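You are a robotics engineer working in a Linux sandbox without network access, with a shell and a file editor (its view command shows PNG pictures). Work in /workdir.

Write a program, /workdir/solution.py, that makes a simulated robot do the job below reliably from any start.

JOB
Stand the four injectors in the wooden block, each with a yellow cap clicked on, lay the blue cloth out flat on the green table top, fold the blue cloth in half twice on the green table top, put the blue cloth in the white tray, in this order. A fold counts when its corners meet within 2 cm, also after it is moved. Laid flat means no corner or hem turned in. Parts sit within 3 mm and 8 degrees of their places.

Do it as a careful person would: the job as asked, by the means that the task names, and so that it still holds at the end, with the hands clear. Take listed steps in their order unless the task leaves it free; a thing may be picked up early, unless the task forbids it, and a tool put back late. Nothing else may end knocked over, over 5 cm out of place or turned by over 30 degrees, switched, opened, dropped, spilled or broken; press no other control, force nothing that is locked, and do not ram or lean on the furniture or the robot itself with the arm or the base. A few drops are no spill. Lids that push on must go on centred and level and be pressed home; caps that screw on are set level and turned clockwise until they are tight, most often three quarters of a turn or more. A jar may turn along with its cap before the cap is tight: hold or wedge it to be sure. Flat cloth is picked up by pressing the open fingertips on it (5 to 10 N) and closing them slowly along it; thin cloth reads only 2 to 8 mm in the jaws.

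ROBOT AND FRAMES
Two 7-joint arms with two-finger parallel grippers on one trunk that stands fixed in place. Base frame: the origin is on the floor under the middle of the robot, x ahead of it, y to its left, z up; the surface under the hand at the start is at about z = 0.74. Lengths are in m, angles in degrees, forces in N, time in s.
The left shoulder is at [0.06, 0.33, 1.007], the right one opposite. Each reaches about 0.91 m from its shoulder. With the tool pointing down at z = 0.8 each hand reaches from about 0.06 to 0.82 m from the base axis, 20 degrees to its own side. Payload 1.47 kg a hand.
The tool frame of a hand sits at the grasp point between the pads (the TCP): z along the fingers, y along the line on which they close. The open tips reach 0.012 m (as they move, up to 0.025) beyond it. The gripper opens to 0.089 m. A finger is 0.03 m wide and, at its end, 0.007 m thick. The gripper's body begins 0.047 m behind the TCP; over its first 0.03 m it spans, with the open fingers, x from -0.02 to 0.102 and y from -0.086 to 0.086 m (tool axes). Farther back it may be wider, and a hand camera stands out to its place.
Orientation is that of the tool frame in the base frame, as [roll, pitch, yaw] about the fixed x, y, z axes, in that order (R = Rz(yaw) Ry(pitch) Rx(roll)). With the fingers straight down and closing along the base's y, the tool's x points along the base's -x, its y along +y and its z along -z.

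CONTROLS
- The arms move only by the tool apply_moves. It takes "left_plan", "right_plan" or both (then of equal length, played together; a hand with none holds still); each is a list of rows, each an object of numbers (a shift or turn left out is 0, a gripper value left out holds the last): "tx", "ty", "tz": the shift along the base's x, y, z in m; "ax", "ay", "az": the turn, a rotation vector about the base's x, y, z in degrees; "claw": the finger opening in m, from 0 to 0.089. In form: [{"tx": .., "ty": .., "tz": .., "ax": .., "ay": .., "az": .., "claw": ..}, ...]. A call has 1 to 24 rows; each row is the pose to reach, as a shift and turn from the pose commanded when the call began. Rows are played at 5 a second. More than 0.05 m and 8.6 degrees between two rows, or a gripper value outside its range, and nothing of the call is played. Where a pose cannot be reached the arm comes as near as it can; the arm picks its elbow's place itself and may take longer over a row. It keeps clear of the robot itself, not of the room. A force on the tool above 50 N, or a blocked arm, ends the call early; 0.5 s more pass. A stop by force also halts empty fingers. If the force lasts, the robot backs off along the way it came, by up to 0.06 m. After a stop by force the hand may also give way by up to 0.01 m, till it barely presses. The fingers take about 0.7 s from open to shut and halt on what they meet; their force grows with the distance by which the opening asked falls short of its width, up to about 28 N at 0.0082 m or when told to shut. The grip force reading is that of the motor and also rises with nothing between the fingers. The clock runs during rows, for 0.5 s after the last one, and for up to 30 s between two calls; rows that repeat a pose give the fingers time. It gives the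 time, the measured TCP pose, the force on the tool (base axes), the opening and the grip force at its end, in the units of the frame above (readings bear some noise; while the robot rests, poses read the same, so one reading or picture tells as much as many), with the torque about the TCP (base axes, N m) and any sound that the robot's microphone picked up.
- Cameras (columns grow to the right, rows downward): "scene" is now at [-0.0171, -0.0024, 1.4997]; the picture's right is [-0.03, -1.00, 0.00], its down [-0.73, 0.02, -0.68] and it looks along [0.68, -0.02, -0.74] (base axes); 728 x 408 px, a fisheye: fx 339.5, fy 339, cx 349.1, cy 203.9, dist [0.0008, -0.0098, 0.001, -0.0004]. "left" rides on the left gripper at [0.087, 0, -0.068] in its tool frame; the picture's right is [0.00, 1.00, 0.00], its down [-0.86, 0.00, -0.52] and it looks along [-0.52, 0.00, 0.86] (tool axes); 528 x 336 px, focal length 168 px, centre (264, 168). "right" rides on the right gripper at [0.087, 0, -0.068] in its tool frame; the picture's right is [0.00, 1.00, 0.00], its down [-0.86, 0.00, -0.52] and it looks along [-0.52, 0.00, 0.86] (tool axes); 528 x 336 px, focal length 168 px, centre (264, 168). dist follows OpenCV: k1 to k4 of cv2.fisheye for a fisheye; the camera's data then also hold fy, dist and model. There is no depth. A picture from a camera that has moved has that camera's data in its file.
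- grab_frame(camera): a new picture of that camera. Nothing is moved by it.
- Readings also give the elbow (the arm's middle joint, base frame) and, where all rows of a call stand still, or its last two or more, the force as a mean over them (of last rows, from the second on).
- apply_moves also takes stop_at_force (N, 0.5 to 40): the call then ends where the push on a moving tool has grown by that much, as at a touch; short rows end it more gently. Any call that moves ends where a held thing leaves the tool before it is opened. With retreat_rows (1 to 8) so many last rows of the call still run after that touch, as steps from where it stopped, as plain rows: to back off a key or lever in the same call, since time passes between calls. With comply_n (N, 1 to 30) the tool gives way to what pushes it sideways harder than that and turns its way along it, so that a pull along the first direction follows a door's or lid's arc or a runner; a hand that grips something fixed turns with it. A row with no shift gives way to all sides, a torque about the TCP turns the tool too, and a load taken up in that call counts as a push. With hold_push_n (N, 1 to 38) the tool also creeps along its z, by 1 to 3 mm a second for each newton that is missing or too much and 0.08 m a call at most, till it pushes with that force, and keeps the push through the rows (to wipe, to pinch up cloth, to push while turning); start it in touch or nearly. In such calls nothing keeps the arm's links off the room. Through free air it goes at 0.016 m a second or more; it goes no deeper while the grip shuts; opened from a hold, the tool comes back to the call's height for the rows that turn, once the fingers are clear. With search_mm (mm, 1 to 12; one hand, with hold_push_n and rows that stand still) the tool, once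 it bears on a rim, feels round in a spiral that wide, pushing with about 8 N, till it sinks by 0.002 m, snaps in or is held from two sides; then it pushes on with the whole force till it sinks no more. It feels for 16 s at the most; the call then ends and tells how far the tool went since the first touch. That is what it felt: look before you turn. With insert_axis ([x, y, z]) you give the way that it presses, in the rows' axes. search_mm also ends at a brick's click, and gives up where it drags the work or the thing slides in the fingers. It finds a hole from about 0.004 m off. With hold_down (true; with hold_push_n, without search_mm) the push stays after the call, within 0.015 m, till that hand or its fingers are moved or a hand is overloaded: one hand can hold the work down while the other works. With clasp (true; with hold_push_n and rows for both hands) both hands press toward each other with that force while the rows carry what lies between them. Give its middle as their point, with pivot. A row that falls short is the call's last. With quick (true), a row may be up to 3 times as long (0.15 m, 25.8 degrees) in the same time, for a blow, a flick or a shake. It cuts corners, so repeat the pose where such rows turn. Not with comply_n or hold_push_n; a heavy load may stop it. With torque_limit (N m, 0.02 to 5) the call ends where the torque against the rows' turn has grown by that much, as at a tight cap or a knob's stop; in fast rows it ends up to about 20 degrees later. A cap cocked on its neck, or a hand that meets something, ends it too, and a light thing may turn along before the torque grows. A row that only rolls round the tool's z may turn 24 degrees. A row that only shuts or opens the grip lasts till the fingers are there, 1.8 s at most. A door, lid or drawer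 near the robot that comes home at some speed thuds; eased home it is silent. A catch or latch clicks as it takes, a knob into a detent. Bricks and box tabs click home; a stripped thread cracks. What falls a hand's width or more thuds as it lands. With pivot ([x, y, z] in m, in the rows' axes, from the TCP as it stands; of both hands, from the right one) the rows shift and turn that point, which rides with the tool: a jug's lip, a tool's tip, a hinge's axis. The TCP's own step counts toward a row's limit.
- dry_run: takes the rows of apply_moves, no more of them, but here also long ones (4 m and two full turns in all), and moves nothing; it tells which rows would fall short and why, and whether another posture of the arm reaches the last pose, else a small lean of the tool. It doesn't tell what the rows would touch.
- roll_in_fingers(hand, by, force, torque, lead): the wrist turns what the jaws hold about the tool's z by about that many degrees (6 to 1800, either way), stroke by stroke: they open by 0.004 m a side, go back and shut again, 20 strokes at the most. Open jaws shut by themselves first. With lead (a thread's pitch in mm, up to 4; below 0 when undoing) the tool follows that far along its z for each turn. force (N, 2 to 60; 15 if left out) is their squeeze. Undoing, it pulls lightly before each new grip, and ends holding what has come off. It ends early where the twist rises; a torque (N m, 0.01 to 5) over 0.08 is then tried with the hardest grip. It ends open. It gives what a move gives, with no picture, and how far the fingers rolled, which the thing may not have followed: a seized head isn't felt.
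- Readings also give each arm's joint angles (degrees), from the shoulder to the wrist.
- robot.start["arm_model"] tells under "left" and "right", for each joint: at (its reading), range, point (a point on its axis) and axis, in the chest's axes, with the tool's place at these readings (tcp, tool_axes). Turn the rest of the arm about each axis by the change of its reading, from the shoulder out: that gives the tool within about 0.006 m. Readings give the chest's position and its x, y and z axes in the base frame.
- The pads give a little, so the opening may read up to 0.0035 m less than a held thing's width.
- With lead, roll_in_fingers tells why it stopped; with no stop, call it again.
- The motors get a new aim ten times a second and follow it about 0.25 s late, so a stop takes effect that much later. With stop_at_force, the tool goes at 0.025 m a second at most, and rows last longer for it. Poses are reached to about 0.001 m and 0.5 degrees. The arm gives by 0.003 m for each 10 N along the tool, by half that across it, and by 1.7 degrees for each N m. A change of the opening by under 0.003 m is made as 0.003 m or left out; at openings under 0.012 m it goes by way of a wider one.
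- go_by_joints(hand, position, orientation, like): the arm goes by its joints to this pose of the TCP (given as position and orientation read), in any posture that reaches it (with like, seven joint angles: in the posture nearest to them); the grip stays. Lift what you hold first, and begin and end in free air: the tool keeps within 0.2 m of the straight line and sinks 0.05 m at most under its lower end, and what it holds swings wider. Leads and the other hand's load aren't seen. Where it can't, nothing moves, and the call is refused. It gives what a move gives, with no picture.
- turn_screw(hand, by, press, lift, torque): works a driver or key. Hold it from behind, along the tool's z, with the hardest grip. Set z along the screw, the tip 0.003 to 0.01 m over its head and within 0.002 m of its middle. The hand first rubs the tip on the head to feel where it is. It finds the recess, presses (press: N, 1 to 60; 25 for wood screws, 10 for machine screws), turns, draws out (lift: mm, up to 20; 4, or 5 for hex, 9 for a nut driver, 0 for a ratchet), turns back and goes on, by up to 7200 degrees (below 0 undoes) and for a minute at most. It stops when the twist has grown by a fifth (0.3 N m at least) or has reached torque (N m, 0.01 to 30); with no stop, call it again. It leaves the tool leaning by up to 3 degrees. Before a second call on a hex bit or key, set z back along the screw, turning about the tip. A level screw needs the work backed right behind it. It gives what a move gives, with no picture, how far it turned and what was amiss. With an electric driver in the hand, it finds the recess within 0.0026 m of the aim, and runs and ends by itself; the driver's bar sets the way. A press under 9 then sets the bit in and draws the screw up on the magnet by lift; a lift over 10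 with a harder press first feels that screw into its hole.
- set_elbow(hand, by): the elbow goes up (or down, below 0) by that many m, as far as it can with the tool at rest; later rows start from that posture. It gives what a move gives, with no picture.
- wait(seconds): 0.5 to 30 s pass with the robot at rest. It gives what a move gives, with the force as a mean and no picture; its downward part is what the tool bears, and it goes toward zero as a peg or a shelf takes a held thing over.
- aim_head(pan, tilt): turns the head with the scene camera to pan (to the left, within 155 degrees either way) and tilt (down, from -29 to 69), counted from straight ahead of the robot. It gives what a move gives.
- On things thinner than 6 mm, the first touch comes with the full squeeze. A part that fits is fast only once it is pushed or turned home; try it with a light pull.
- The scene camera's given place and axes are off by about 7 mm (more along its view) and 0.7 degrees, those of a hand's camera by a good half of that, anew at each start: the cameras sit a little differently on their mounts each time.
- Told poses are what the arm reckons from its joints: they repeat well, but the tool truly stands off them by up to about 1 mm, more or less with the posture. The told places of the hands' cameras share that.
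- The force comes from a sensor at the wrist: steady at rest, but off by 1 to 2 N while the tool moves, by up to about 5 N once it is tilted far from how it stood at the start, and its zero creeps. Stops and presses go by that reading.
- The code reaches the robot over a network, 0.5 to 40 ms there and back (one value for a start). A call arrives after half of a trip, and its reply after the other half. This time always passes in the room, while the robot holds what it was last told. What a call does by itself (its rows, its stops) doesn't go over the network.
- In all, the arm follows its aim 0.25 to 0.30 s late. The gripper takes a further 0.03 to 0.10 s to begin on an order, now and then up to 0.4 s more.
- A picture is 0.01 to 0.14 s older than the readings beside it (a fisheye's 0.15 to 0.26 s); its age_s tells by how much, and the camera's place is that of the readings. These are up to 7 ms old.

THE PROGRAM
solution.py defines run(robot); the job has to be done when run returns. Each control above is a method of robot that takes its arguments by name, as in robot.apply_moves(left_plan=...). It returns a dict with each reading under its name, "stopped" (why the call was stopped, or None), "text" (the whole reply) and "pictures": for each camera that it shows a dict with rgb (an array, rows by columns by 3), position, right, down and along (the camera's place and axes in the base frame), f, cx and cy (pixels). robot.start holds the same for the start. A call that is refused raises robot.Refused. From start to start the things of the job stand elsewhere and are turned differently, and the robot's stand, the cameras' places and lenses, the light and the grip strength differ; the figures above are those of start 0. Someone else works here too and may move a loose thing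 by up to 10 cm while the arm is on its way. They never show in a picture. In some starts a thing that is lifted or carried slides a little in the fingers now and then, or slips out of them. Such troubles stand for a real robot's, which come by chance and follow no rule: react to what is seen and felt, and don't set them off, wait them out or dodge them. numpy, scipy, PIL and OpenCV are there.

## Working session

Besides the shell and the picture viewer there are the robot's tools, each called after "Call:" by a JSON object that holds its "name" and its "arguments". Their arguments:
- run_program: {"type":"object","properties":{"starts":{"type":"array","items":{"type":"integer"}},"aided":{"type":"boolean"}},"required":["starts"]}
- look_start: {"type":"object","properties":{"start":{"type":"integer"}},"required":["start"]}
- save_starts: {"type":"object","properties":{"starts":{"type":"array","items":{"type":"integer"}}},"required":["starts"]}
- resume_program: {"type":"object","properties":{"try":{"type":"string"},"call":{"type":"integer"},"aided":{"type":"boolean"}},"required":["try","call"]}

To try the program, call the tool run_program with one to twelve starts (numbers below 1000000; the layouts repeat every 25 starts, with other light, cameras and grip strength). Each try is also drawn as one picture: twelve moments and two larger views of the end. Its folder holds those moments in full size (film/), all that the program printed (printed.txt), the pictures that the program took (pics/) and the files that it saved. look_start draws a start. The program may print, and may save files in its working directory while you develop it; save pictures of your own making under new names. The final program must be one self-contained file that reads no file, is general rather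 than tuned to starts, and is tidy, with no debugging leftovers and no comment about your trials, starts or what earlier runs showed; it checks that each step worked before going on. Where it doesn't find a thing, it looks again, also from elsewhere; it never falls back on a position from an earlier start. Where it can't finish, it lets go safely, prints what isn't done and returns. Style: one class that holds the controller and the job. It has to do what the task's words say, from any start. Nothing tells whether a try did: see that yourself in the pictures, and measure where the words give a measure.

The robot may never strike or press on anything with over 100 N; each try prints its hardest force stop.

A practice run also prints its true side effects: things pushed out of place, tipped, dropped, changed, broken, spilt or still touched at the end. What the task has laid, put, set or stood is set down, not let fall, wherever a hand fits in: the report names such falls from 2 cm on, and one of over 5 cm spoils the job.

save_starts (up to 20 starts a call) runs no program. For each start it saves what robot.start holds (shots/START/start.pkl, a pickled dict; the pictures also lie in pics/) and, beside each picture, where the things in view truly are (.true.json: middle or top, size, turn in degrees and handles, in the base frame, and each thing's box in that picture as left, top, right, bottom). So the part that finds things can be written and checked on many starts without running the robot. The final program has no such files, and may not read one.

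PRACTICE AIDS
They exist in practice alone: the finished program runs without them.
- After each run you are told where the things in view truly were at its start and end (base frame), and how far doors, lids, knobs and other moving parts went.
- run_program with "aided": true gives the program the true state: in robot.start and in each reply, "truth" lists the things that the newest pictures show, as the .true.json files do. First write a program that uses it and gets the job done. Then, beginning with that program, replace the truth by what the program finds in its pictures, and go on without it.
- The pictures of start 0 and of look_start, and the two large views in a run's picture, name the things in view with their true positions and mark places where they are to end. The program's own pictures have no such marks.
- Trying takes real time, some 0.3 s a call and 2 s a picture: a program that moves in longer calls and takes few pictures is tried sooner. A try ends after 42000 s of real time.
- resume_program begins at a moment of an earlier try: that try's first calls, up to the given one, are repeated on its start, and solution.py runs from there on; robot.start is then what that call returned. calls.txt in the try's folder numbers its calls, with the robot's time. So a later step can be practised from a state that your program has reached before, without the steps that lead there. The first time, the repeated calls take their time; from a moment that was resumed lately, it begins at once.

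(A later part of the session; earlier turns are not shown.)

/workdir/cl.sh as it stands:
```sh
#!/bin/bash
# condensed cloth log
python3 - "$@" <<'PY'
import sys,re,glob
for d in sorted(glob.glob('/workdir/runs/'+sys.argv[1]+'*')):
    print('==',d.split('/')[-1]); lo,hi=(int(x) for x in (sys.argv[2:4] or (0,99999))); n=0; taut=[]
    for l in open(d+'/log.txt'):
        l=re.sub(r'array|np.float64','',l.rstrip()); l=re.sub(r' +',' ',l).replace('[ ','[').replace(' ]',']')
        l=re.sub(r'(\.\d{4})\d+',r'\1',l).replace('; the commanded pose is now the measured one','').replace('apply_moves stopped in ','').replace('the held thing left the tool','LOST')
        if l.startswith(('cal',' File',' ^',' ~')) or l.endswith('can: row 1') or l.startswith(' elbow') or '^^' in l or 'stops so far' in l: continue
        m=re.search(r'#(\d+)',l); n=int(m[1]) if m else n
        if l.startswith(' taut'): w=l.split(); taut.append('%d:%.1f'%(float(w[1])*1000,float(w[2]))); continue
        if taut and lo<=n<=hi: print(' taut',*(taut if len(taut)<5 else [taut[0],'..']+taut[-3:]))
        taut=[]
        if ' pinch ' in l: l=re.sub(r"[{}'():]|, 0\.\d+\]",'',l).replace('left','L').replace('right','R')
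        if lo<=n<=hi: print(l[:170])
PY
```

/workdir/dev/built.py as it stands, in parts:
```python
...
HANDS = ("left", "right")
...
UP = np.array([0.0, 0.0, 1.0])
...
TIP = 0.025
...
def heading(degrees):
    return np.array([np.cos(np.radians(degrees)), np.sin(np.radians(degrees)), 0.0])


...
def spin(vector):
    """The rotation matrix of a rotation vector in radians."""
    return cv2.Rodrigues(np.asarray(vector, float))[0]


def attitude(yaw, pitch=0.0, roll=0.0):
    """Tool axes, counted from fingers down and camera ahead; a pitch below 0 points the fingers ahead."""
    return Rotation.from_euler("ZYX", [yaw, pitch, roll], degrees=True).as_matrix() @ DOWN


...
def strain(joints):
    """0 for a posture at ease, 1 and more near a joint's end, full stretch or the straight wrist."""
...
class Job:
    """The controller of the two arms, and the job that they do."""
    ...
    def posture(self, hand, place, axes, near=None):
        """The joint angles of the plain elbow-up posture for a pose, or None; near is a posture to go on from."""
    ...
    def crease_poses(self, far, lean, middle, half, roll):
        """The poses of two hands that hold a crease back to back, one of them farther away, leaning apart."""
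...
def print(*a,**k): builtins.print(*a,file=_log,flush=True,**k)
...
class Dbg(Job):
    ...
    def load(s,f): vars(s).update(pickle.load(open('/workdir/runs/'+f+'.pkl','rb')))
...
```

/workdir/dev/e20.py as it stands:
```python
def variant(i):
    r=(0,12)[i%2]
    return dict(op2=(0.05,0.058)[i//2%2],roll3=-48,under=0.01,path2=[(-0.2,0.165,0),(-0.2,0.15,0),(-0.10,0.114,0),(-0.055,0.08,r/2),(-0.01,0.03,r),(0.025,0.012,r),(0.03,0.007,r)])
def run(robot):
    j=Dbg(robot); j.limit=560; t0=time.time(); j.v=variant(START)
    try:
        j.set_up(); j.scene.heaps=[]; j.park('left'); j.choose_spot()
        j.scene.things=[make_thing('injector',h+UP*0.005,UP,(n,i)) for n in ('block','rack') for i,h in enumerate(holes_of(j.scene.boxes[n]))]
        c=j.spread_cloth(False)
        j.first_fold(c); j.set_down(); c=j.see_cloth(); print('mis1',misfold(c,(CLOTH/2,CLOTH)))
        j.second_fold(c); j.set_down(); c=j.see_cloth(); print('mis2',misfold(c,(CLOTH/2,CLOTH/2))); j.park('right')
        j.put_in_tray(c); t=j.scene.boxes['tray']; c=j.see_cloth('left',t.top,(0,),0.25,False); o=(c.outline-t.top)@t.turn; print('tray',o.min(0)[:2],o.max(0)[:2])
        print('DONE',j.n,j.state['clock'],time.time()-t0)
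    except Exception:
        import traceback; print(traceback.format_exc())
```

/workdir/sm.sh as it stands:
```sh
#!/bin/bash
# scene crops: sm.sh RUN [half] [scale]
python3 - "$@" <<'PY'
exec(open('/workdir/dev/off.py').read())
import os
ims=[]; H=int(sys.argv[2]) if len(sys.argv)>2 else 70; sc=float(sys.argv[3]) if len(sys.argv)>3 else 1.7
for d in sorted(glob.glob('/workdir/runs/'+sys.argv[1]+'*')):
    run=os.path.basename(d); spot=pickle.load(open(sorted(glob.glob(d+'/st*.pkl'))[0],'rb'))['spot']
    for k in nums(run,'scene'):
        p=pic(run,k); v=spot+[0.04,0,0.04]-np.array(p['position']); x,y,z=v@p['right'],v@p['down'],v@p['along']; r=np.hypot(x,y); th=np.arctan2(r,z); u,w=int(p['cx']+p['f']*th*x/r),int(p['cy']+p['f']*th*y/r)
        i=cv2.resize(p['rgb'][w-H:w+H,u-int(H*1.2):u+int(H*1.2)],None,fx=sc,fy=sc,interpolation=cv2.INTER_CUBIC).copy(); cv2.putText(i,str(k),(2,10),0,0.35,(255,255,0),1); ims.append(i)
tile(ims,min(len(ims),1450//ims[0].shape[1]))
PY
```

View /workdir/pics/m.png

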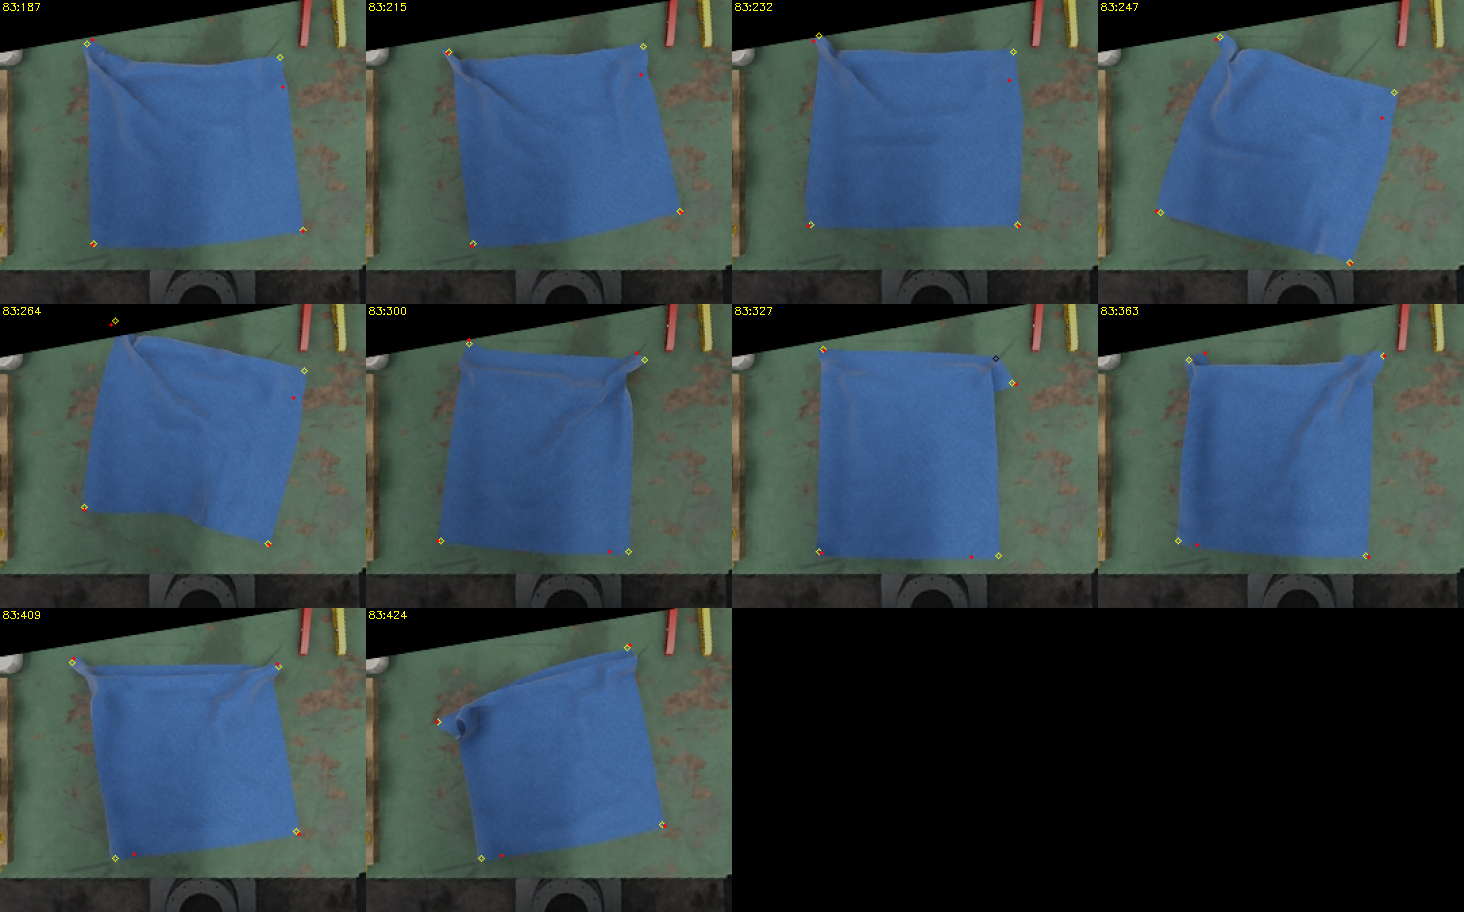

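```bash
cd /workdir && ./sm.sh 037 62 2.3; cat > f2.sh <<'E'
#!/bin/bash
# fold-2 corners in layer order (bottom first), relative to their mean
python3 - "$@" <<'PY'
import sys,re,glob,numpy as np
for d in sorted(glob.glob('/workdir/runs/'+sys.argv[1]+'*')):
    L=[l.rstrip() for l in open(d+'/log.txt')]; order=None; out=d.split('start')[-1]+':'
    for i,l in enumerate(L):
        K=np.array([[int(x) for x in k] for k in re.findall(r'\((-?\d+),(-?\d+),(-?\d+)\)',l)]); nx=L[i+1] if i+1<len(L) else ''
        if len(K)!=4: continue
        if nx.startswith('  flat'): order=[np.argmax(K[:,:2]@v) for v in ((-1,1),(1,1),(1,-1),(-1,-1))]
        elif order and not nx.startswith('mis1'):
            K=K[order]; R=K-K.mean(0); out+=' | '+' '.join('%d,%d'%tuple(r[:2]) for r in R)+' z'+','.join(map(str,K[:,2]))+' S%.0f'%max(np.linalg.norm(a-b) for a in K for b in K)
    print(out)
PY
E
chmod +x f2.sh; ./f2.sh 037
```

```text
75: | -4,7 11,5 3,-8 -10,-4 z46,23,30,51 S36 | -2,17 12,-15 2,-12 -12,9 z2,1,3,1 S36 | -2,17 12,-14 2,-12 -12,9 z2,1,3,1 S35 | 1,9 12,-24 3,-21 -18,36 z7,5,7,5 S68
76: | 6,11 4,4 -5,-6 -6,-10 z8,4,3,10 S26 | 3,11 6,-1 -2,-6 -6,-3 z1,1,3,8 S19 | 3,11 6,-1 -3,-6 -7,-3 z1,1,3,8 S20 | 4,4 5,-2 -3,-2 -5,0 z5,7,9,14 S14
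78: | 11,27 6,2 -3,-8 -14,-21 z46,43,45,74 S62 | 4,9 9,-11 -1,-8 -12,11 z1,1,7,13 S34 | 4,8 9,-11 -1,-9 -12,11 z1,1,7,13 S34 | 6,0 9,-6 0,-5 -14,11 z5,5,11,15 S32
79: | -20,12 -17,4 44,-19 -5,3 z27,19,1,38 S77 | -18,14 -14,3 41,-27 -7,8 z1,3,2,6 S73 | -19,14 -15,3 41,-27 -7,8 z1,4,2,7 S73 | -22,-1 -20,-6 48,-6 -6,13 z5,8,13,10 S71
80: | -1,12 1,-4 4,-6 -5,-1 z13,8,4,17 S22 | -2,9 1,-4 6,-8 -4,3 z1,4,5,2 S20 | -2,8 1,-3 6,-8 -4,2 z2,4,5,2 S19 | -1,6 1,-3 5,-7 -4,3 z6,8,10,6 S16
81: | 0,6 -1,0 4,-2 -3,-4 z7,4,5,9 S12 | -3,8 0,-1 4,-3 0,-4 z1,2,3,4 S15 | -3,8 0,-1 3,-3 0,-4 z1,2,3,4 S14 | -2,5 0,0 3,-1 0,-3 z5,6,7,8 S10
83:
84: | 0,6 -1,4 5,0 -4,-10 z7,1,3,9 S18 | -2,10 0,-1 3,-5 0,-2 z1,1,5,6 S18 | -2,10 0,-1 3,-5 0,-2 z1,1,5,6 S18 | 0,8 0,0 2,-4 0,-2 z5,5,9,10 S14
86: | -6,7 8,7 3,0 -6,-14 z19,5,7,32 S38 | -11,36 10,-13 3,-17 -1,-5 z1,1,2,4 S56 | -13,38 10,-13 4,-18 -1,-6 z1,1,2,4 S60 | -4,25 7,-11 0,-10 -3,-3 z5,5,6,7 S39
87: | 5,31 -13,9 18,-24 -10,-16 z29,26,5,31 S61 | 0,13 -8,6 14,-18 -5,0 z1,6,1,5 S35 | 0,12 -8,6 14,-18 -5,0 z1,6,1,5 S34 | -3,9 -7,1 16,-13 -5,2 z5,10,7,11 S31
88: | 0,13 3,10 2,-12 -6,-11 z8,3,5,23 S31 | -4,7 4,-2 1,-6 -1,1 z1,1,2,4 S15 | -4,7 4,-3 1,-6 0,1 z1,1,2,4 S15 | -4,5 2,-2 1,-4 0,1 z5,6,7,9 S11
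89: | 14,7 0,7 1,-9 -15,-6 z23,20,25,47 S41 | 5,4 2,-4 3,-8 -11,7 z2,5,14,1 S25 | 5,4 2,-4 4,-7 -11,7 z2,5,14,1 S25 | 2,4 1,-4 5,-8 -9,8 z6,9,19,5 S27
```

View /workdir/pics/m.png

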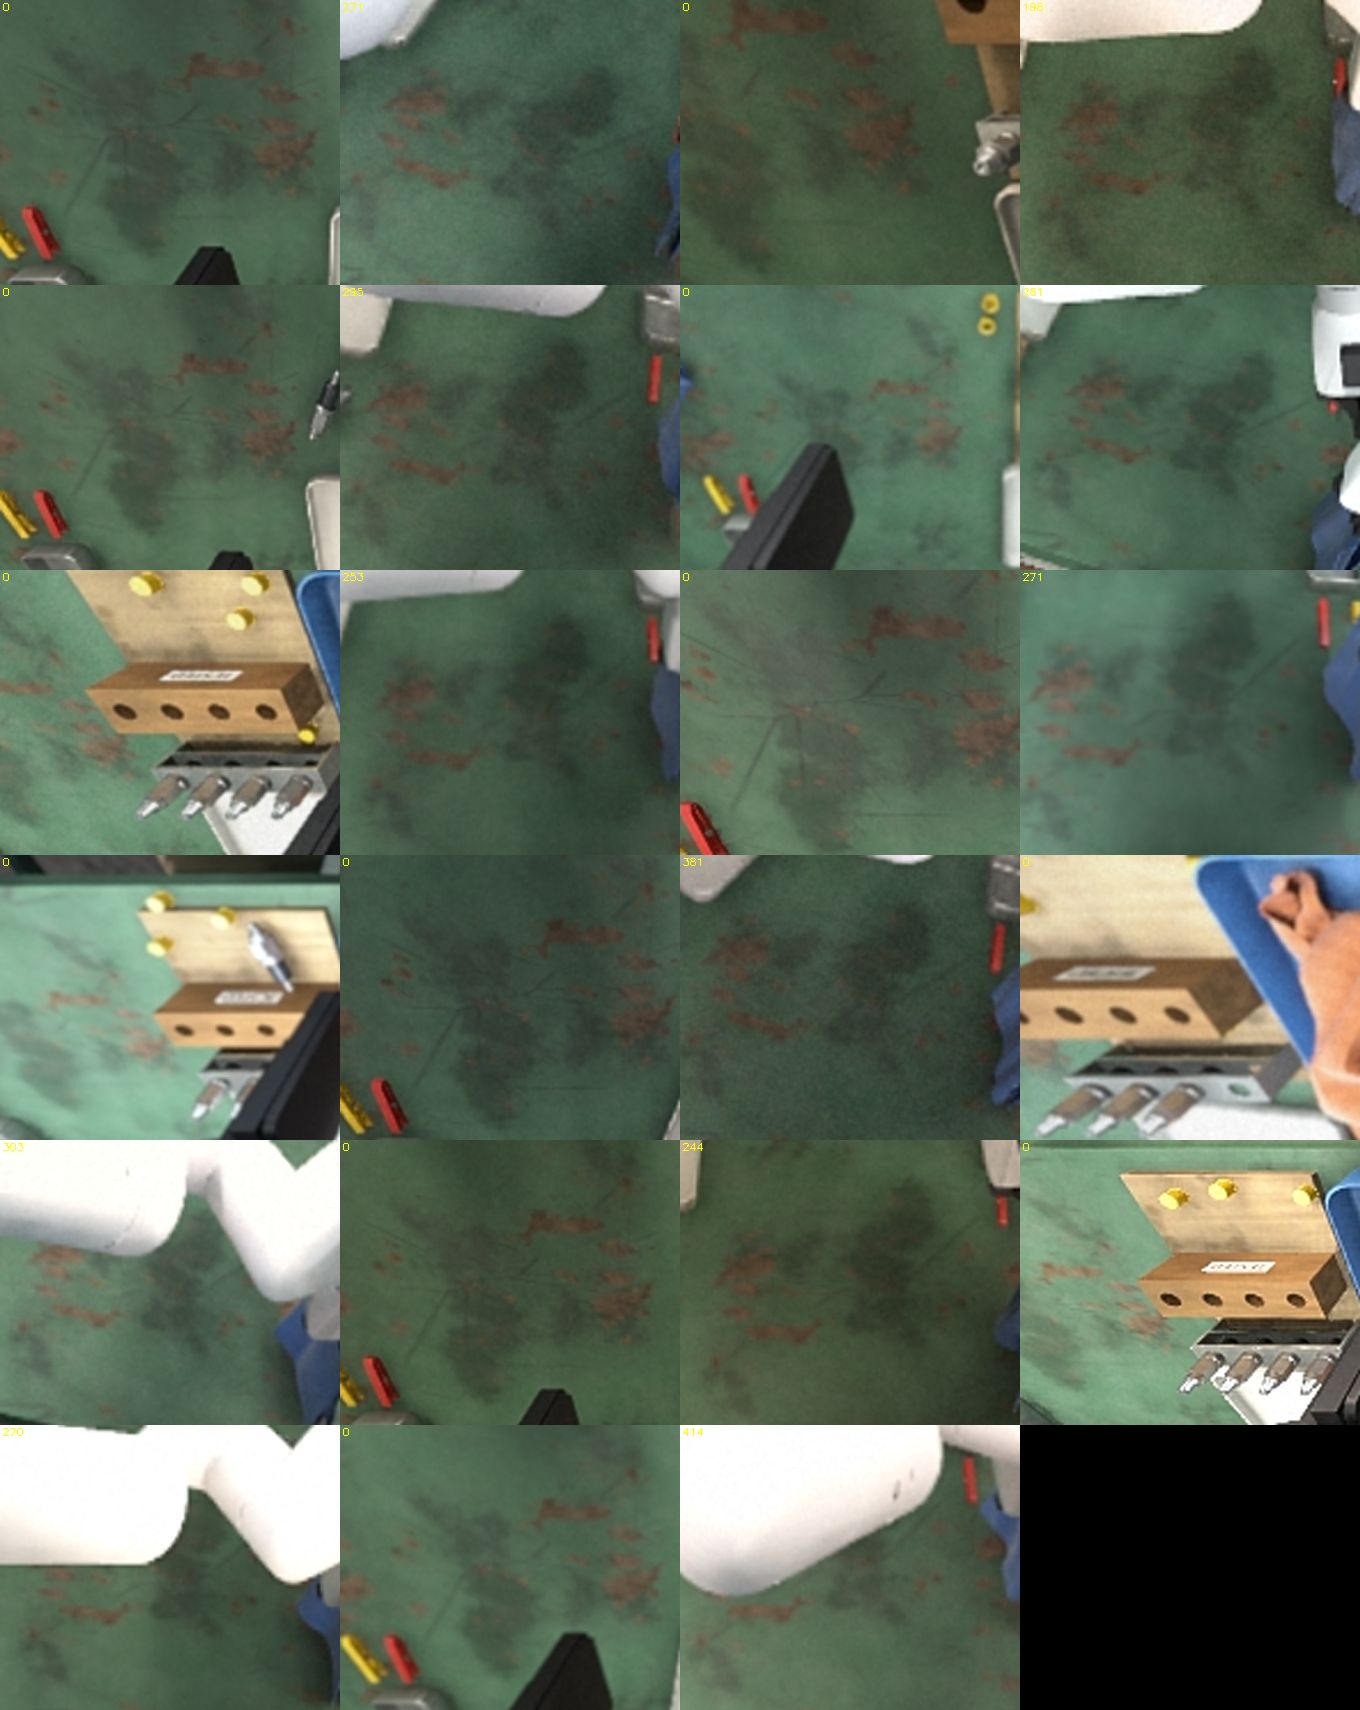

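```bash
cd /workdir && ./cl.sh 037_start86 249 300 | cut -c1-170; cat dev/r6.py dev/fake.py; python3 -c "
import pickle
L=pickle.load(open('data/layouts.pkl','rb')); print(type(L)); print(L if len(str(L))<1500 else str(L)[:700])"; head -c 600 runs/037_start86/calls.txt; ls runs/037_start86 | head -30 | tr '\n' ' '
```

```text
== 037_start86
#249 491s CLOTH 0.525 0.51 0.754 (-97,-156,2) (-101,-151,9) (-101,160,3) (-100,157,1)
mis1 0.0053
 fold2 right 11 -0.03 0.1597
 #258 pinch R [0.033, -0.001, -2, 0.0061, L [-0.077, 0.003, 178, 0.0034
 #259 TEXT left hand out of reach, approached as far as the arm can: row 4 (row 4: the arm would meet the other arm; short by 0.014 m and 0.0 degrees)
 #259 SHORT left 0.5092 [0.5097 -0.1215 0.8323] [30.1 37.2 21.3 92.3 -28.3 47.7 -117.7]
 #259 SHORT right 0.6292 [0.6291 -0.1261 0.8454] [-139.9 -46.5 146.7 74.7 27.1 77.1 6.7]
#261 524 hang2 (-106,-212,7) (-116,-226,32) (-116,-204,19) (-101,-204,5) w 0.0034 0.0061
 #262 TEXT left hand out of reach, approached as far as the arm can: row 3 (row 3: the arm would meet the other arm; short by 0.011 m and 3.0 degrees)
 #262 SHORT left [0.5014 -0.0943 0.7715] [0.5011 -0.2699 0.8954] [40.2 50.5 24.1 62.7 -24.4 54. -113.6]
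 #262 SHORT right [0.6213 -0.0943 0.7715] [0.6212 -0.2648 0.8935] [-165.2 -31.5 168.7 85. 6.8 75.3 2.]
 #264 TEXT left hand out of reach, approached as far as the arm can: row 3 (row 3: the arm would meet the other arm; short by 0.005 m and 0.0 degrees)
 #264 SHORT left 0.4928 [0.4933 -0.2607 0.9337] [39. 45.7 25.2 64.9 -23.3 56.7 -113.8]
 #264 SHORT right 0.6296 [0.6292 -0.2636 0.937] [-158.2 -32.9 158. 77.3 12. 83.3 -1.]
#274 550s CLOTH 0.193 0.18 0.778 (-89,-193,2) (-94,-181,4) (-104,-139,1) (-82,-189,1)
mis2 0.0679
#280 566 retake (-87,-208,2) (-93,-196,4) (-105,-151,1) (-81,-203,1) w 0.0361 0.0889
 retake 44 0 0 1.5901 0.003 [0.1 -1.7 1.4]
#290 589s CLOTH 0.191 0.18 0.775 (218,318,6) (215,325,7) (214,354,5) (225,317,5)
tray [-0.0791 -0.0264] [0.0944 0.0963]
DONE 290 589.0 1102.8112
exec(open('dev/off.py').read()); exec(open('dev/fake.py').read())
exec(open('dev/e20.py').read().split('def run')[0])
h=.155
sq=[(-h,-h),(h,-h),(h,h),(-h,h)]
for bx,by,tx,ty,yaw in [pickle.load(open('data/layouts.pkl','rb'))[k] for k in (0,4,6,7,8,13,14)]+[(.58,.425,.88,.34,-20),(.53,.225,.83,.14,-20)]:
    print('@',bx,by); j,f=fakejob(bx,by); j.scene.boxes['tray']=make_box(np.array([tx,ty,.762]),yaw,SIZES['tray']); j.v=variant(1); j.cl=lambda *a:0; j.taken=np.array([[5,5,0.]]); j.spot=np.array([bx+.015,by-.335,.74]); t0=time.time()
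    j.park('left')
    j.queue=[[(-.15,-.36),(0,-.37),(.02,-.24),(-.14,-.22)],[(-.14,-.19),(.06,-.19),(.18,.05),(-.07,.07),(-.03,-.05)],[(-.15,0),(0.06,-.19),(.25,.03),(.03,.225)],[(-.11,-.18),(.165,-.14),(.16,.15),(-.14,.13)],np.array(sq)*1.01,[(-.095,-h),(.06,-h),(.06,h),(-.095,h)],[(-.1,-.11),(.055,-.11),(.055,.045),(-.1,.045)]]
    j.queue=j.queue[3:]; f.tag='flat'; c=j.spread_cloth(False); f.tag='f1'; j.first_fold(c); j.set_down(); c=j.see_cloth(); 
    f.tag='f2'; j.second_fold(c); j.set_down(); c=j.see_cloth(); j.park('right'); f.tag='tray'; j.put_in_tray(c); f.tag='shake'; j.park('left'); j.shake_out(c); j.set_down(); f.report(); print(time.time()-t0)
# kinematic stand-in: exec after off.py
VERB=0
class Refused(Exception): pass
class Fake:
    Refused=Refused
    def __init__(s):
        s.start=R.start; s.j=Job(R); s.q={h:s.j.joints(h) for h in HANDS}; s.p={h:s.j.pose(h) for h in HANDS}; s.w={h:OPEN for h in HANDS}; s.t=0; s.n=0; s.scene=None; s.tag=''; s.rep={}
        for h in HANDS: s.q[h]=s.j.posture(h,*s.p[h])
    def note(s,k,v,big=True):
        d=s.rep.setdefault(s.tag,{}); d[k]=(max if big else min)(d.get(k,v),v)
    def reply(s,stopped=None,**k):
        s.n+=1; o=dict(text='',stopped=stopped,clock=s.t,**k)
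        for h in HANDS:
            o.update({h+'_position':s.p[h][0],h+'_orientation':Rotation.from_matrix(s.p[h][1]).as_euler('xyz',degrees=True),h+'_joint angles':s.q[h],h+'_gripper_width':max(s.w[h],0.0035),h+'_force':np.zeros(3)})
        return o
    def check(s):
        B={h:placed(gripper_points(round(s.w[h],3)),[s.p[h]])[0] for h in HANDS}
        if np.linalg.norm(s.p['left'][0]-s.p['right'][0])<0.45:
            from scipy.spatial import cKDTree
            g=cKDTree(B['left']).query(B['right'])[0].min(); s.note('gap',g,False)
            if g<0.012 and VERB: print('   gap',s.tag,g,[(s.p[h][0],A(s.p[h][1])) for h in HANDS])
        for h in HANDS:
            q=s.q[h]; s.note('J4'+h[0],q[3]); s.note('J6'+h[0],q[5],False); s.note('J7'+h[0],abs(q[6])); s.note('J5'+h[0],abs(q[4]))
            if s.scene is not None and s.scene.boxes:
                sc=Record(**vars(s.scene)); t=sc.boxes['tray']; sc.boxes={k:b for k,b in sc.boxes.items() if k!='tray'}; sc.boxes.update({i:make_box(t.top+heading(t.yaw+90*i)*0.116,t.yaw+90*i,(0.004,0.235,0.022)) for i in range(4)}); room=obstacles(sc); room.floor=0.7; s.note('clr',clearance(room,B[h][None])[0],False)
    def apply_moves(s,left_plan=None,right_plan=None,**k):
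        P={h:p for h,p in zip(HANDS,(left_plan,right_plan)) if p}; p0=dict(s.p); last={h:np.zeros(6) for h in P}
        for rows in zip(*P.values()):
            for h,r in zip(P,rows):
                v=np.array([r.get(x,0) for x in ('tx','ty','tz','ax','ay','az')],float)
                if np.linalg.norm((v-last[h])[:3])>0.05 or np.degrees((Rotation.from_rotvec(v[3:],degrees=True)*Rotation.from_rotvec(last[h][3:],degrees=True).inv()).magnitude())>8.6: raise Refused('step')
                last[h]=v; pose=(p0[h][0]+v[:3],spin(np.radians(v[3:]))@p0[h][1]); s.w[h]=r.get('claw',s.w[h])
                q=s.j.posture(h,*pose,s.q[h])
                if q is None: print('   UNREACH',s.tag,h,pose[0],A(pose[1])); return s.reply('reach')
                s.q[h],s.p[h]=q,pose
            s.t+=0.2; s.note('t',s.t); s.check()
        s.t+=0.5; return s.reply()
    def go_by_joints(s,hand,position,like,orientation):
        print('   swing',s.tag,hand,np.round(position,2)); s.q[hand]=np.array(like); s.p[hand]=(np.array(position),Rotation.from_euler('xyz',orientation,degrees=True).as_matrix()); s.t+=3; return s.reply()
    def wait(s,seconds): s.t+=seconds; return s.reply()
    def set_elbow(s,**k): return s.reply()
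    def grab_frame(s,camera):
        p,a=s.p[camera]; c=a@CAMERA_AXES
        return s.reply(pictures={camera:dict(rgb=np.zeros((336,528,3),np.uint8),position=p+a@CAMERA_AT,right=c[:,0],down=c[:,1],along=c[:,2],f=168,cx=264,cy=168)})
    def report(s):
        t=0
        for k,d in s.rep.items():
            bad=[ '%s=%.3g'%(n,v) for n,v in d.items() if (n[:2]=='J4' and v>160) or (n[:2]=='J6' and v<22) or (n[:2]=='J7' and v>170) or (n[:2]=='J5' and v>120) or (n=='gap' and v<0.035) or (n=='clr' and v<0.008)]
            print('  ',k,'%.0fs'%(d.get('t',t)-t),*bad); t=d.get('t',t)
def shape(j,poly):
    """a cloth record from a polygon given relative to the spot"""
    poly=np.array(poly,float)+j.spot[:2]; P=lambda p:p
    v=Record(place=at(poly.mean(0),2.74),axes=np.array([[0,-1,0],[-1,0,0],[0,0,-1.]]).T,f=1000.,centre=np.array([500.,500]),free=np.ones((1000,1000),np.float32))
    m=np.zeros((1000,1000),np.float32); cv2.fillPoly(m,[project(v,np.c_[poly,np.full(len(poly),0.743)]).round().astype(np.int32)],1); v.maps={'cloth':m}
    c=find_cloth([v],j.scene); c.views=[v]; return c
def fakejob(bx,by,tray=(0.28,-0.06)):
    j=synth(bx,by,[],tray=tray); f=Fake(); j.robot=f; j.state=f.reply(); f.scene=j.scene
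    j.scene.things=[make_thing('injector',h+UP*0.005,UP,('block',i)) for i,h in enumerate(holes_of(j.scene.boxes['block']))]
    j.spot=np.array([bx+0.012,by-0.36,0.74]); j.queue=[]
    def see(*a,**k):
        c=shape(j,j.queue.pop(0)); globals()['_fc']=c
        old=globals()['find_cloth']; globals()['find_cloth']=lambda *a:c
        try: return Job.see_cloth(j,*a,**k)
        finally: globals()['find_cloth']=old
    j.see_cloth=see; j.n=0
    return j,f
<class 'dict'>
{2: (0.43, 0.326, 0.727, 0.296, -13.317), 3: (0.43, 0.274, 0.693, 0.214, -1.958), 4: (0.58, 0.373, 0.839, 0.374, 0.015), 10: (0.43, 0.326, 0.72, 0.298, -5.677), 12: (0.43, 0.324, 0.723, 0.308, 4.499), 14: (0.48, 0.275, 0.771, 0.209, -13.201), 1: (0.48, 0.275, 0.739, 0.275, -0.005), 5: (0.481, 0.274, 0.753, 0.264, -5.365), 6: (0.38, 0.275, 0.658, 0.263, 1.422), 13: (0.58, 0.225, 0.87, 0.192, 3.346), 8: (0.58, 0.325, 0.839, 0.326, 0.026), 0: (0.429, 0.426, 0.718, 0.362, -6.939), 7: (0.481, 0.325, 0.778, 0.265, -13.742)}
1 3.5 s go_by_joints
2 4.2 s apply_moves
3 8.1 s go_by_joints
4 8.9 s apply_moves
5 9.9 s wait
6 9.9 s grab_frame
7 10.9 s wait
8 11.0 s grab_frame
9 13.8 s apply_moves
10 17.5 s apply_moves
11 18.5 s wait
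12 18.5 s grab_frame
13 21.3 s apply_moves
14 22.3 s wait
15 22.3 s grab_frame
16 25.1 s apply_moves
17 26.1 s wait
18 26.1 s grab_frame
19 29.5 s apply_moves
20 30.5 s wait
21 30.5 s grab_frame
22 33.4 s apply_moves
23 34.4 s wait
24 34.4 s grab_frame
25 37.4 s apply_moves
26 38.5 s set_elbow
27 39.5 s wait
28 39.5 s grab_frame
29 45.1 s apply_moves
30 50.2 s apply_moves
31 51.2 s wait
32 5c0076.png c0089.png c0103.png c0119.png c0136.png c0166.png c0195.png c0210.png c0227.png c0249.png c0274.png c0290.png calls.txt film film.png log.txt pics printed.txt solution.py st103.pkl st119.pkl st136.pkl st166.pkl st195.pkl st210.pkl st227.pkl st249.pkl st274.pkl st290.pkl st76.pkl 
```

```bash
cd /workdir && cat dev/02_pictures.py dev/11_looking.py
```

```text
# ---------------------------------------------------------------------- pictures

@lru_cache(maxsize=None)
def gripper_mask():
    """The pixels of a hand's picture that its own open gripper leaves free."""
    mask = np.ones((336, 528), np.uint8)
    outline = np.array([(0, 336), (0, 300), (85, 285), (128, 232), (168, 197), (198, 197), (206, 232), (180, 275)])
    cv2.fillPoly(mask, [np.vstack([outline, (outline * [-1, 1] + [528, 0])[::-1]]).astype(np.int32)], 0)
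    return mask > 0


def make_view(picture, error, gain=1.0):
    """A picture with its camera's place and axes corrected by the error of the mount."""
    told = np.array([picture["right"], picture["down"], picture["along"]], float).T
    rgb = np.minimum(np.asarray(picture["rgb"], np.float32) * gain, 255 * np.min(gain))
    return Record(picture=picture, rgb=rgb, free=gripper_mask(),
                  place=np.asarray(picture["position"], float) + told @ error[:3], axes=told @ spin(error[3:]),
                  f=picture["f"], centre=np.array([picture["cx"], picture["cy"]]) - 0.5)


def project(view, points):
    local = (np.asarray(points) - view.place) @ view.axes
    return view.centre + view.f * local[..., :2] / np.maximum(local[..., 2:], 1e-3)


def rays(view, pixels):
    flat = (np.asarray(pixels, float) - view.centre) / view.f
    return np.concatenate([flat, np.ones_like(flat[..., :1])], axis=-1) @ view.axes.T


def on_level(view, pixels, z):
    """Where the rays through these pixels meet the level z."""
    ray = rays(view, pixels)
    return view.place + ray * (z - view.place[2]) / np.minimum(ray[..., 2:], -1e-3)


def sample(image, pixels):
    """An image's values at these pixels, 0 outside it."""
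    grid = np.asarray(pixels, np.float32)
    flat = grid if grid.ndim == 3 else grid.reshape(1, -1, 2)
    values = cv2.remap(image.astype(np.float32, copy=False), flat, None, cv2.INTER_LINEAR)
    return values.reshape(grid.shape[:-1] + image.shape[2:])


def level_grid(middle, half, step):
    """Places on the level of a middle point; rows run along x, columns along y."""
    along_x, along_y = (np.arange(-round(h / step), round(h / step) + 1) * step for h in np.broadcast_to(half, 2))
    return np.asarray(middle, float) + np.stack(np.meshgrid(along_x, along_y, [0.0], indexing="ij"), axis=-1)[:, :, 0]


def from_above(view, grid):
    """The colours that a view shows at the places of a grid, and which of these it sees."""
    pixels = project(view, grid)
    return sample(view.rgb, pixels), sample(view.free, pixels) > 0.99


def tints(rgb):
    """Red against green and blue against green, both free of brightness."""
    logs = np.log(rgb + 6.0)
    return logs[..., 0] - logs[..., 1], logs[..., 2] - logs[..., 1]


def is_green(rgb):
    red, blue = tints(rgb)
    return (red < -0.12) & (blue < -0.06) & (rgb[..., 1] > 25)


def table_matches(views, middle):
    """Pixel pairs that show the same spot of the table's pattern in two views."""
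    grid = level_grid(middle, 0.17, 0.001)
    maps = []
    for view in views:
        rgb, seen = from_above(view, grid)
        pattern = np.dstack([tints(rgb)[0], np.log(rgb.sum(axis=-1) + 18.0)])
        pattern = cv2.GaussianBlur(pattern, (0, 0), 1.2) - cv2.GaussianBlur(pattern, (0, 0), 7.0)
        plain = cv2.blur(is_green(rgb).astype(np.float32), (41, 41)) > 0.45
        near = np.linalg.norm(grid - view.place, axis=-1) < 0.34
        maps.append((pattern, ndimage.minimum_filter(seen, 51, mode="constant") & plain & near))
    matches = []
    for a, b in combinations(range(len(views)), 2):
        usable = maps[a][1] & maps[b][1]
        usable[:36] = usable[-36:] = usable[:, :36] = usable[:, -36:] = False
        spots = cv2.goodFeaturesToTrack(maps[a][0][..., 0].copy(), 40, 0.02, 16, mask=usable.astype(np.uint8), blockSize=15)
        for column, row in [] if spots is None else spots[:, 0].astype(int):
            patch = maps[a][0][row - 17:row + 18, column - 17:column + 18]
            score = cv2.matchTemplate(maps[b][0][row - 35:row + 36, column - 35:column + 36], patch, cv2.TM_CCOEFF_NORMED)
            i, k = np.unravel_index(np.argmax(score), score.shape)
            if score[i, k] > 0.7 and 0 < i < 36 and 0 < k < 36:
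                fine = [(s[0] - s[2]) / (2 * (s[0] - 2 * s[1] + s[2]) - 1e-9) for s in (score[i - 1:i + 2, k], score[i, k - 1:k + 2])]
                moved = grid[row, column] + at(np.add(fine, [i - 18, k - 18]) * 0.001, 0)
                matches.append((a, b, *project(views[a], grid[row, column]), *project(views[b], moved)))
    return np.array(matches).reshape(-1, 6)


def mount_error(pictures, middle):
    """The camera's shift and turn on its mount that make its views of the table agree, and how well they do."""
    error = np.zeros(6)
    for _ in range(2):
        views = [make_view(picture, error) for picture in pictures]
        matches = table_matches(views, middle)
        if len(matches) < 25:
            return error, np.inf

        def misfit(trial):
            ends = np.zeros((2, len(matches), 3))
            for index, (picture, shift) in enumerate(zip(pictures, trial[6:].reshape(-1, 3))):
                view = make_view(dict(picture, rgb=0, position=picture["position"] + shift), trial[:6])
                for end in range(2):
                    own = matches[:, end] == index
                    ends[end, own] = on_level(view, matches[own, 2 + 2 * end:4 + 2 * end], middle[2])
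            gaps = (ends[0] - ends[1])[:, :2].ravel() / 0.0005
            return np.r_[gaps / (1 + gaps ** 2) ** 0.25, trial / spreads]

        spreads = np.repeat([0.004, 0.006, 0.0004], [3, 3, 3 * len(pictures)])
        fit = least_squares(misfit, np.r_[error, np.zeros(3 * len(pictures))], x_scale=spreads)
        error = fit.x[:6]
    return error, float(np.median(np.abs(fit.fun)) * 0.0005)

    # ------------------------------------------------------------------ looking

    def view(self, hand):
        """A new picture of a hand's camera, with its pose and its colours set right."""
        self.call("wait", seconds=0.5)
        view = make_view(self.call("grab_frame", camera=hand)["pictures"][hand], self.mounts[hand], self.gains[hand])
        if self.width(hand) < OPEN - 0.004:
            points, hidden = gripper_points(round(self.width(hand), 3)), np.zeros(view.free.shape, np.uint8)
            for side, low, high in product((1, -1), (-0.016,), (0.03,)):
                finger = points[(side * points[:, 1] >= 0) & (points[:, 2] > low) & (points[:, 2] < high)]
                cv2.fillConvexPoly(hidden, cv2.convexHull(project(view, placed(finger, [self.pose(hand)])[0]).astype(np.int32)), 1)
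            hidden[250:] = 1
            view.free = view.free & (cv2.dilate(hidden, np.ones((9, 9), np.uint8)) == 0)
        return read_colours(view)

    def watch(self, hand, eye, targets, liked=None):
        """A view of some places from an eye point, or from as little above it as the hand's room allows."""
        room, now = obstacles(self.scene), self.axes(hand) if liked is None else liked
        best, body = (np.inf, None), np.vstack([gripper_points(width) for width in (0.0, 0.045, OPEN)])
        for rise in np.arange(0, 0.2, 0.025):
            place, options = np.asarray(eye, float) + UP * rise, []
            for yaw, pitch in product(range(-170, 180, 20), (0, -15, -30, -45)):
                axes = attitude(yaw, pitch)
                camera = Record(place=place, axes=axes @ CAMERA_AXES, f=185.0, centre=np.array([264.0, 168.0]))
                missed = 1 - sample(gripper_mask(), project(camera, targets)).mean()
                turn = Rotation.from_matrix(axes @ now.T).magnitude()
                options.append((5 * missed + (0.15 if liked is None else 0.8) * turn + 12 * rise + 0.3 * attitude_costs(axes, self.azimuth(hand, place)), axes))
            for cost, axes in sorted(options, key=lambda option: option[0]):
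                pose = (place - axes @ CAMERA_AT, axes)
                if cost < best[0] and clearance(room, placed(body, [pose]))[0] > 0.015:
                    effort = strain(self.posture(hand, *pose))
                    if effort < 1.1:
                        best = min(best, (cost + effort ** 2, pose), key=lambda option: option[0])
        if best[1] is not None:
            self.travel(hand, best[1], OPEN)
        return self.view(hand)

    def calibrate(self, hand, middle):
        """Find how the hand's camera sits on its mount, from views of the bare table."""
        azimuth, pictures = self.azimuth(hand, middle), []
        for twist, pitch, eye in ((-80, -20, (0.07, 0.0, 0.22)), (-45, -28, (-0.05, -0.04, 0.21)), (-25, 0, (0.04, -0.06, 0.18)),
                                  (25, -28, (-0.04, 0.05, 0.25)), (40, 0, (0.08, 0.02, 0.19)), (80, -20, (-0.02, -0.05, 0.22))):
            axes = attitude(azimuth + twist, pitch)
            place = middle + eye - axes @ CAMERA_AT
            while strain(self.posture(hand, place, axes)) > 1.2 and apart(place, middle) < 0.3:
                place = place - heading(azimuth) * 0.02 * np.sign(apart(place, self.chest + self.models[hand].point[0]) - 0.45)
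            self.travel(hand, (place, axes), OPEN)
            view = self.view(hand)
            pictures.append(dict(view.picture, rgb=view.rgb))
        self.mounts[hand], residual = mount_error(pictures, middle)
        if DEBUG: print('cal', hand, self.mounts[hand], residual)

    def park(self, hand):
        place = self.chest + [0.38, SIDE[hand] * 0.45, 0.08]
        self.travel(hand, (place, attitude(0)), OPEN)

    def set_up(self):
        """Get to know the cameras and the things that stay where they are."""
        scene, views = self.scene, []
        for hand in HANDS:
            self.swing(hand, self.chest + [0.42, 0.05 + SIDE[hand] * 0.29, 0.1], attitude(0, -30))
            self.grip(hand, OPEN)
        for hand in HANDS:
            view = self.view(hand)
            shown = view.rgb[is_green(view.rgb) & view.free]
            if len(shown) < 2000:
                raise Trouble("the green table top is not in view")
            self.gains[hand] = TABLE_COLOUR / np.median(shown, axis=0)
            views.append(read_colours(make_view(view.picture, self.mounts[hand], self.gains[hand])))
        middle = at(self.chest + [0.55, 0, 0], scene.table)
        scene.edges = table_edges(views, middle)
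        block = find_box(views, "block", middle + [0, 0.1, 0.062], (0.3, 0.5))
        bare = at(block.top + [0.03, -0.33, 0], scene.table)
        self.park("left")
        self.calibrate("right", bare)
        self.park("right")
        self.calibrate("left", bare)
        square = lattice((-0.12, 0, 0.2, 0.42), (-0.25, 0, 0.35), [-0.05])
        views = [self.watch("left", block.top + [0.1, side, 0.36], block.top + square) for side in (-0.15, 0.1)]
        scene.boxes = {"block": find_box(views, "block", block.top, 0.15),
                       "rack": find_box(views, "rack", at(block.top, scene.table + 0.06), 0.18, range(-40, 41, 4)),
                       "tray": find_box(views, "tray", at(block.top + [0.25, 0, 0], scene.table + 0.022), (0.15, 0.3), range(-44, 46, 4)),
                       "basket": find_box(views, "basket", at(block.top + [0, 0.25, 0], scene.table + 0.045), 0.15, range(-24, 25, 4))}
        self.place_board()
        grid = level_grid(bare + [0, -0.25, 0.02], 0.28, 0.005)
        cloth = grid[ndimage.binary_opening(evidence(views, "blue", grid)[0] > 0.4, iterations=2)]
        if len(cloth):
            scene.heaps = [make_box((cloth.min(axis=0) + cloth.max(axis=0)) / 2 + UP * 0.03, 0.0, np.ptp(cloth, axis=0) + [0.02, 0.02, 0.05])]

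    def place_board(self):
        scene, rack = self.scene, self.scene.boxes["rack"]
        board = make_box(rack.top - RACK_ON_BOARD * rack.turn[:, 0] - UP * SIZES["rack"][2], rack.yaw, SIZES["board"])
        scene.boxes["board"] = board
        scene.area = (board.top[:2] + [0.03, -0.17], np.array([0.22, 0.35]))

    def follow_box(self, views, name, reach):
        """Bring a box up to date, on the level where it shows best."""
        old, table = self.scene.boxes[name], self.scene.table
        levels = (table + 0.062, table + 0.05) if name == "block" else (old.top[2],)
        finds = [find_box(views, name, at(old.top, level), reach, old.yaw + np.arange(-32, 33, 4)) for level in levels]
        found = max(finds, key=lambda box: box.match + box.clearness + 0.1 * (box.top[2] == old.top[2]))
        if found.match > 0.25:
            self.scene.boxes[name] = found

    def survey(self):
        """Find the block, the injectors and the caps anew, looking from more places while some are missing."""
        scene, views = self.scene, []
        eyes = [(0.02, -0.41), (0.02, -0.3), (0.02, -0.17), (0.045, -0.04), (0.045, 0.07), (-0.09, 0.05),
                (-0.08, -0.08), (0.14, 0.0), (-0.03, 0.14), (-0.08, -0.25), (0.12, -0.25)]
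        if self.position("left")[1] > scene.boxes["board"].top[1] - 0.1:
            eyes[:6] = eyes[5::-1]
        for eye in eyes:
            board = scene.boxes["board"]
            targets = board.top + lattice(np.linspace(-0.14, 0.16, 5), eye[1] + np.linspace(-0.13, 0.08, 4), [0]) @ board.turn.T
            views.append(self.watch("left", board.top + board.turn @ at(eye, 0.24), targets, attitude(-90, -15)))
            if len(views) in (6, 8, 11):
                self.read_scene(views)
                if len(scene.things) == 8:
                    break

    def read_scene(self, views):
        scene = self.scene
        self.follow_box(views, "rack", 0.11)
        self.follow_box(views, "block", 0.13)
        self.place_board()
        for view in views:
            prepare(view, scene)
        known, scene.views, scene.things = [thing.seat for thing in scene.things], views, []
        for name in ("block", "rack"):
            for index, hole in enumerate(holes_of(scene.boxes[name])):
                filled = clutter(views, hole) > (0.22 if (name, index) in known else 0.27)
                capped = name == "block" and evidence(views, "cap", hole + lattice((-0.004, 0.004), (-0.004, 0.004), [0.048]))[0].mean() > 0.55
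                for kind, height, there in (("injector", 0.002, filled), ("cap", 0.043, filled and capped)):
                    if there:
                        scene.things.append(make_thing(kind, hole + UP * height, UP, (name, index)))
                        claim(views, scene.things[-1])
        for kind in PROFILES:
            scene.things += find_loose(views, scene, kind, max(4 - len(self.things(kind)), 0))

    def things(self, kind, seat=None):
        """The things of a kind: all, those in the block or the rack, or the loose ones."""
        return [thing for thing in self.scene.things if thing.kind == kind and seat in (None, thing.seat[0])]

    def look_closer(self, thing, eyes):
        """Fit a thing anew to views from close by; tell whether it is still there."""
        scene = self.scene
        views = [self.watch("left", thing.place + eye, thing.place + lattice((-0.035, 0.035), (-0.035, 0.035), [0])) for eye in eyes]
        return self.refit(thing, views + sorted(scene.views, key=lambda view: apart(view.place, thing.place))[:2])

    def refit(self, thing, views):
        scene = self.scene
        for view in views:
            prepare(view, scene)
        for other in scene.things:
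            if other is not thing:
                claim(views, other)
        if thing.kind == "cap":
            found = fit_cap(views, scene, [(thing.place, level) for level in supports(scene, thing.place)])
        else:
            found = fit_injector(views, scene, thing)
        if DEBUG and (not found.sound or np.linalg.norm(found.place - thing.place) > 0.003 or found.axis @ thing.axis < 0.99): print('  refit', thing.kind, found.place - thing.place, found.axis, 'mis %.2f sure %.2f' % (found.misfit, found.sure), found.sound)
        if found.sound and np.linalg.norm(found.place - thing.place) < 0.03:
            vars(thing).update(vars(found), examined=True)
            return True
        self.doubted.append(thing.place)
        return sum(np.linalg.norm(place - thing.place) < 0.008 for place in self.doubted) > 1
```

```bash
cd /workdir && cat > dev/caps.py <<'E'
def links(j,hand,q):
    m=j.models[hand]; turn,shift,pts=np.eye(3),np.zeros(3),[]
    for point,axis,ch in zip(m.point,m.axis,np.radians(np.array(q)-m.at)):
        pts.append(turn@point+shift); turn=turn@spin(axis*ch); shift=pts[-1]-turn@point
    tcp=turn@m.tcp+shift; z=(turn@m.tool_axes.T)[:,2]
    return np.array(pts+[tcp-0.17*z])+j.chest
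def dense(P): return np.vstack([np.linspace(a,b,12) for a,b in zip(P[2:],P[3:])])
def armgap(j,ql,qr,w=False):
    if ql is None or qr is None: return 0
    a,b=dense(links(j,'left',ql)),dense(links(j,'right',qr)); d=np.linalg.norm(a[:,None]-b,axis=2)
    return (d.min(),np.array(np.unravel_index(d.argmin(),d.shape))/12+2) if w else d.min()
E
python3 - <<'E'
exec(open('dev/off.py').read()); exec(open('dev/caps.py').read())
j=Job(R)
for l,r in (([30.1,37.2,21.3,92.3,-28.3,47.7,-117.7],[-139.9,-46.5,146.7,74.7,27.1,77.1,6.7]),([40.2,50.5,24.1,62.7,-24.4,54,-113.6],[-165.2,-31.5,168.7,85,6.8,75.3,2]),([39,45.7,25.2,64.9,-23.3,56.7,-113.8],[-158.2,-32.9,158,77.3,12,83.3,-1])):
    print(armgap(j,l,r,1))
print(links(j,'left',l)[3:],links(j,'right',r)[3:])
for name,bx,by,far,lean,x in ((76,.48,.275,'right',18,.05),(81,.38,.275,'right',18,.05),(86,.58,.225,'right',11,-.03),(75,.43,.425,'left',11,.05),(79,.58,.375,'left',11,-.07)):
    s=np.array([bx+.015,by-.335,.74]); out=[]
    for p in ((-.02,0,0),(-.02,0,.15),(x,-.2,.16),(x,.03,.01)):
        P=j.crease_poses(far,lean,s+p,0.056,0); out.append(armgap(j,*[j.posture(h,*P[h]) for h in HANDS]))
    print(name,np.round(out,3))
E
```

```text
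(np.float64(0.12733394264073833), array([5.25 , 3.583]))
(np.float64(0.12457056445957816), array([6.917, 3.667]))
(np.float64(0.11845610258049759), array([6.917, 3.583]))
[[ 0.235  0.16   1.178]
 [ 0.416 -0.139  1.148]
 [ 0.416 -0.139  1.148]
 [ 0.465 -0.227  1.077]
 [ 0.461 -0.222  1.096]] [[ 0.253 -0.274  1.226]
 [ 0.602 -0.262  1.194]
 [ 0.602 -0.262  1.194]
 [ 0.658 -0.263  1.084]
 [ 0.662 -0.263  1.103]]
76 [0.158 0.138 0.13  0.151]
81 [0.164 0.155 0.114 0.163]
86 [0.142 0.117 0.14  0.143]
75 [0.159 0.147 0.172 0.153]
79 [0.143 0.144 0.189 0.151]
```

```bash
cd /workdir && python3 - <<'E'
exec(open('dev/off.py').read()); exec(open('dev/caps.py').read())
j=Job(R)
def poses(mid,th,lean):
    o={}
    for hand,sign,pitch in (('right',1,lean),('left',-1,22-lean)):
        ax=attitude(th+90-90*sign,pitch); o[hand]=(mid+heading(th)*sign*0.056-TIP*ax[:,2],ax)
    return o
for bx,by in ((.38,.225),(.38,.425),(.48,.275),(.58,.225),(.58,.325),(.58,.425)):
  s=np.array([bx+.015,by-.335,.74])
  for th in (-15,-25,-40):
    best=None
    for lean,x in product((-3,4,11,18),(-.04,0,.04,.08)):
        g,st=[],[]
        e=s+[x,.02,0]
        for p in (s+[-.03,-.02,0],s+[-.03,-.02,.15],e-heading(th+90)*.23+UP*.16,e):
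            P=poses(p,th,lean); q=[j.posture(h,*P[h]) for h in HANDS]; g.append(armgap(j,*q)); st+=[strain(k) for k in q]
        c=sum(np.array(st)**4)+abs(lean-11)/20+abs(x-.04)
        if best is None or c<best[0]: best=(c,lean,x,min(g),max(st))
    print((bx,by) if th==-15 else '',th,np.round(best[1:],3),end='')
  print()
E
```

```text
(0.38, 0.225) -15 [18.     0.04   0.132  0.655] -25 [18.     0.04   0.145  0.692] -40 [18.     0.     0.161  1.005]
(0.38, 0.425) -15 [18.     0.08   0.161  1.074] -25 [18.     0.     0.173  1.112] -40 [18.     0.08   0.178  1.359]
(0.48, 0.275) -15 [18.     0.04   0.133  0.666] -25 [18.    -0.04   0.153  0.793] -40 [11.    -0.04   0.17   1.224]
(0.58, 0.225) -15 [11.    -0.04   0.128  0.96 ] -25 [11.    -0.04   0.143  0.8  ] -40 [4.    0.04  0.164 1.279]
(0.58, 0.325) -15 [11.    -0.04   0.141  0.978] -25 [11.    -0.04   0.159  1.033] -40 [11.    -0.04   0.172  1.219]
(0.58, 0.425) -15 [ 4.    -0.04   0.156  1.523] -25 [11.    -0.04   0.169  1.327] -40 [18.    -0.04   0.177  1.107]
```

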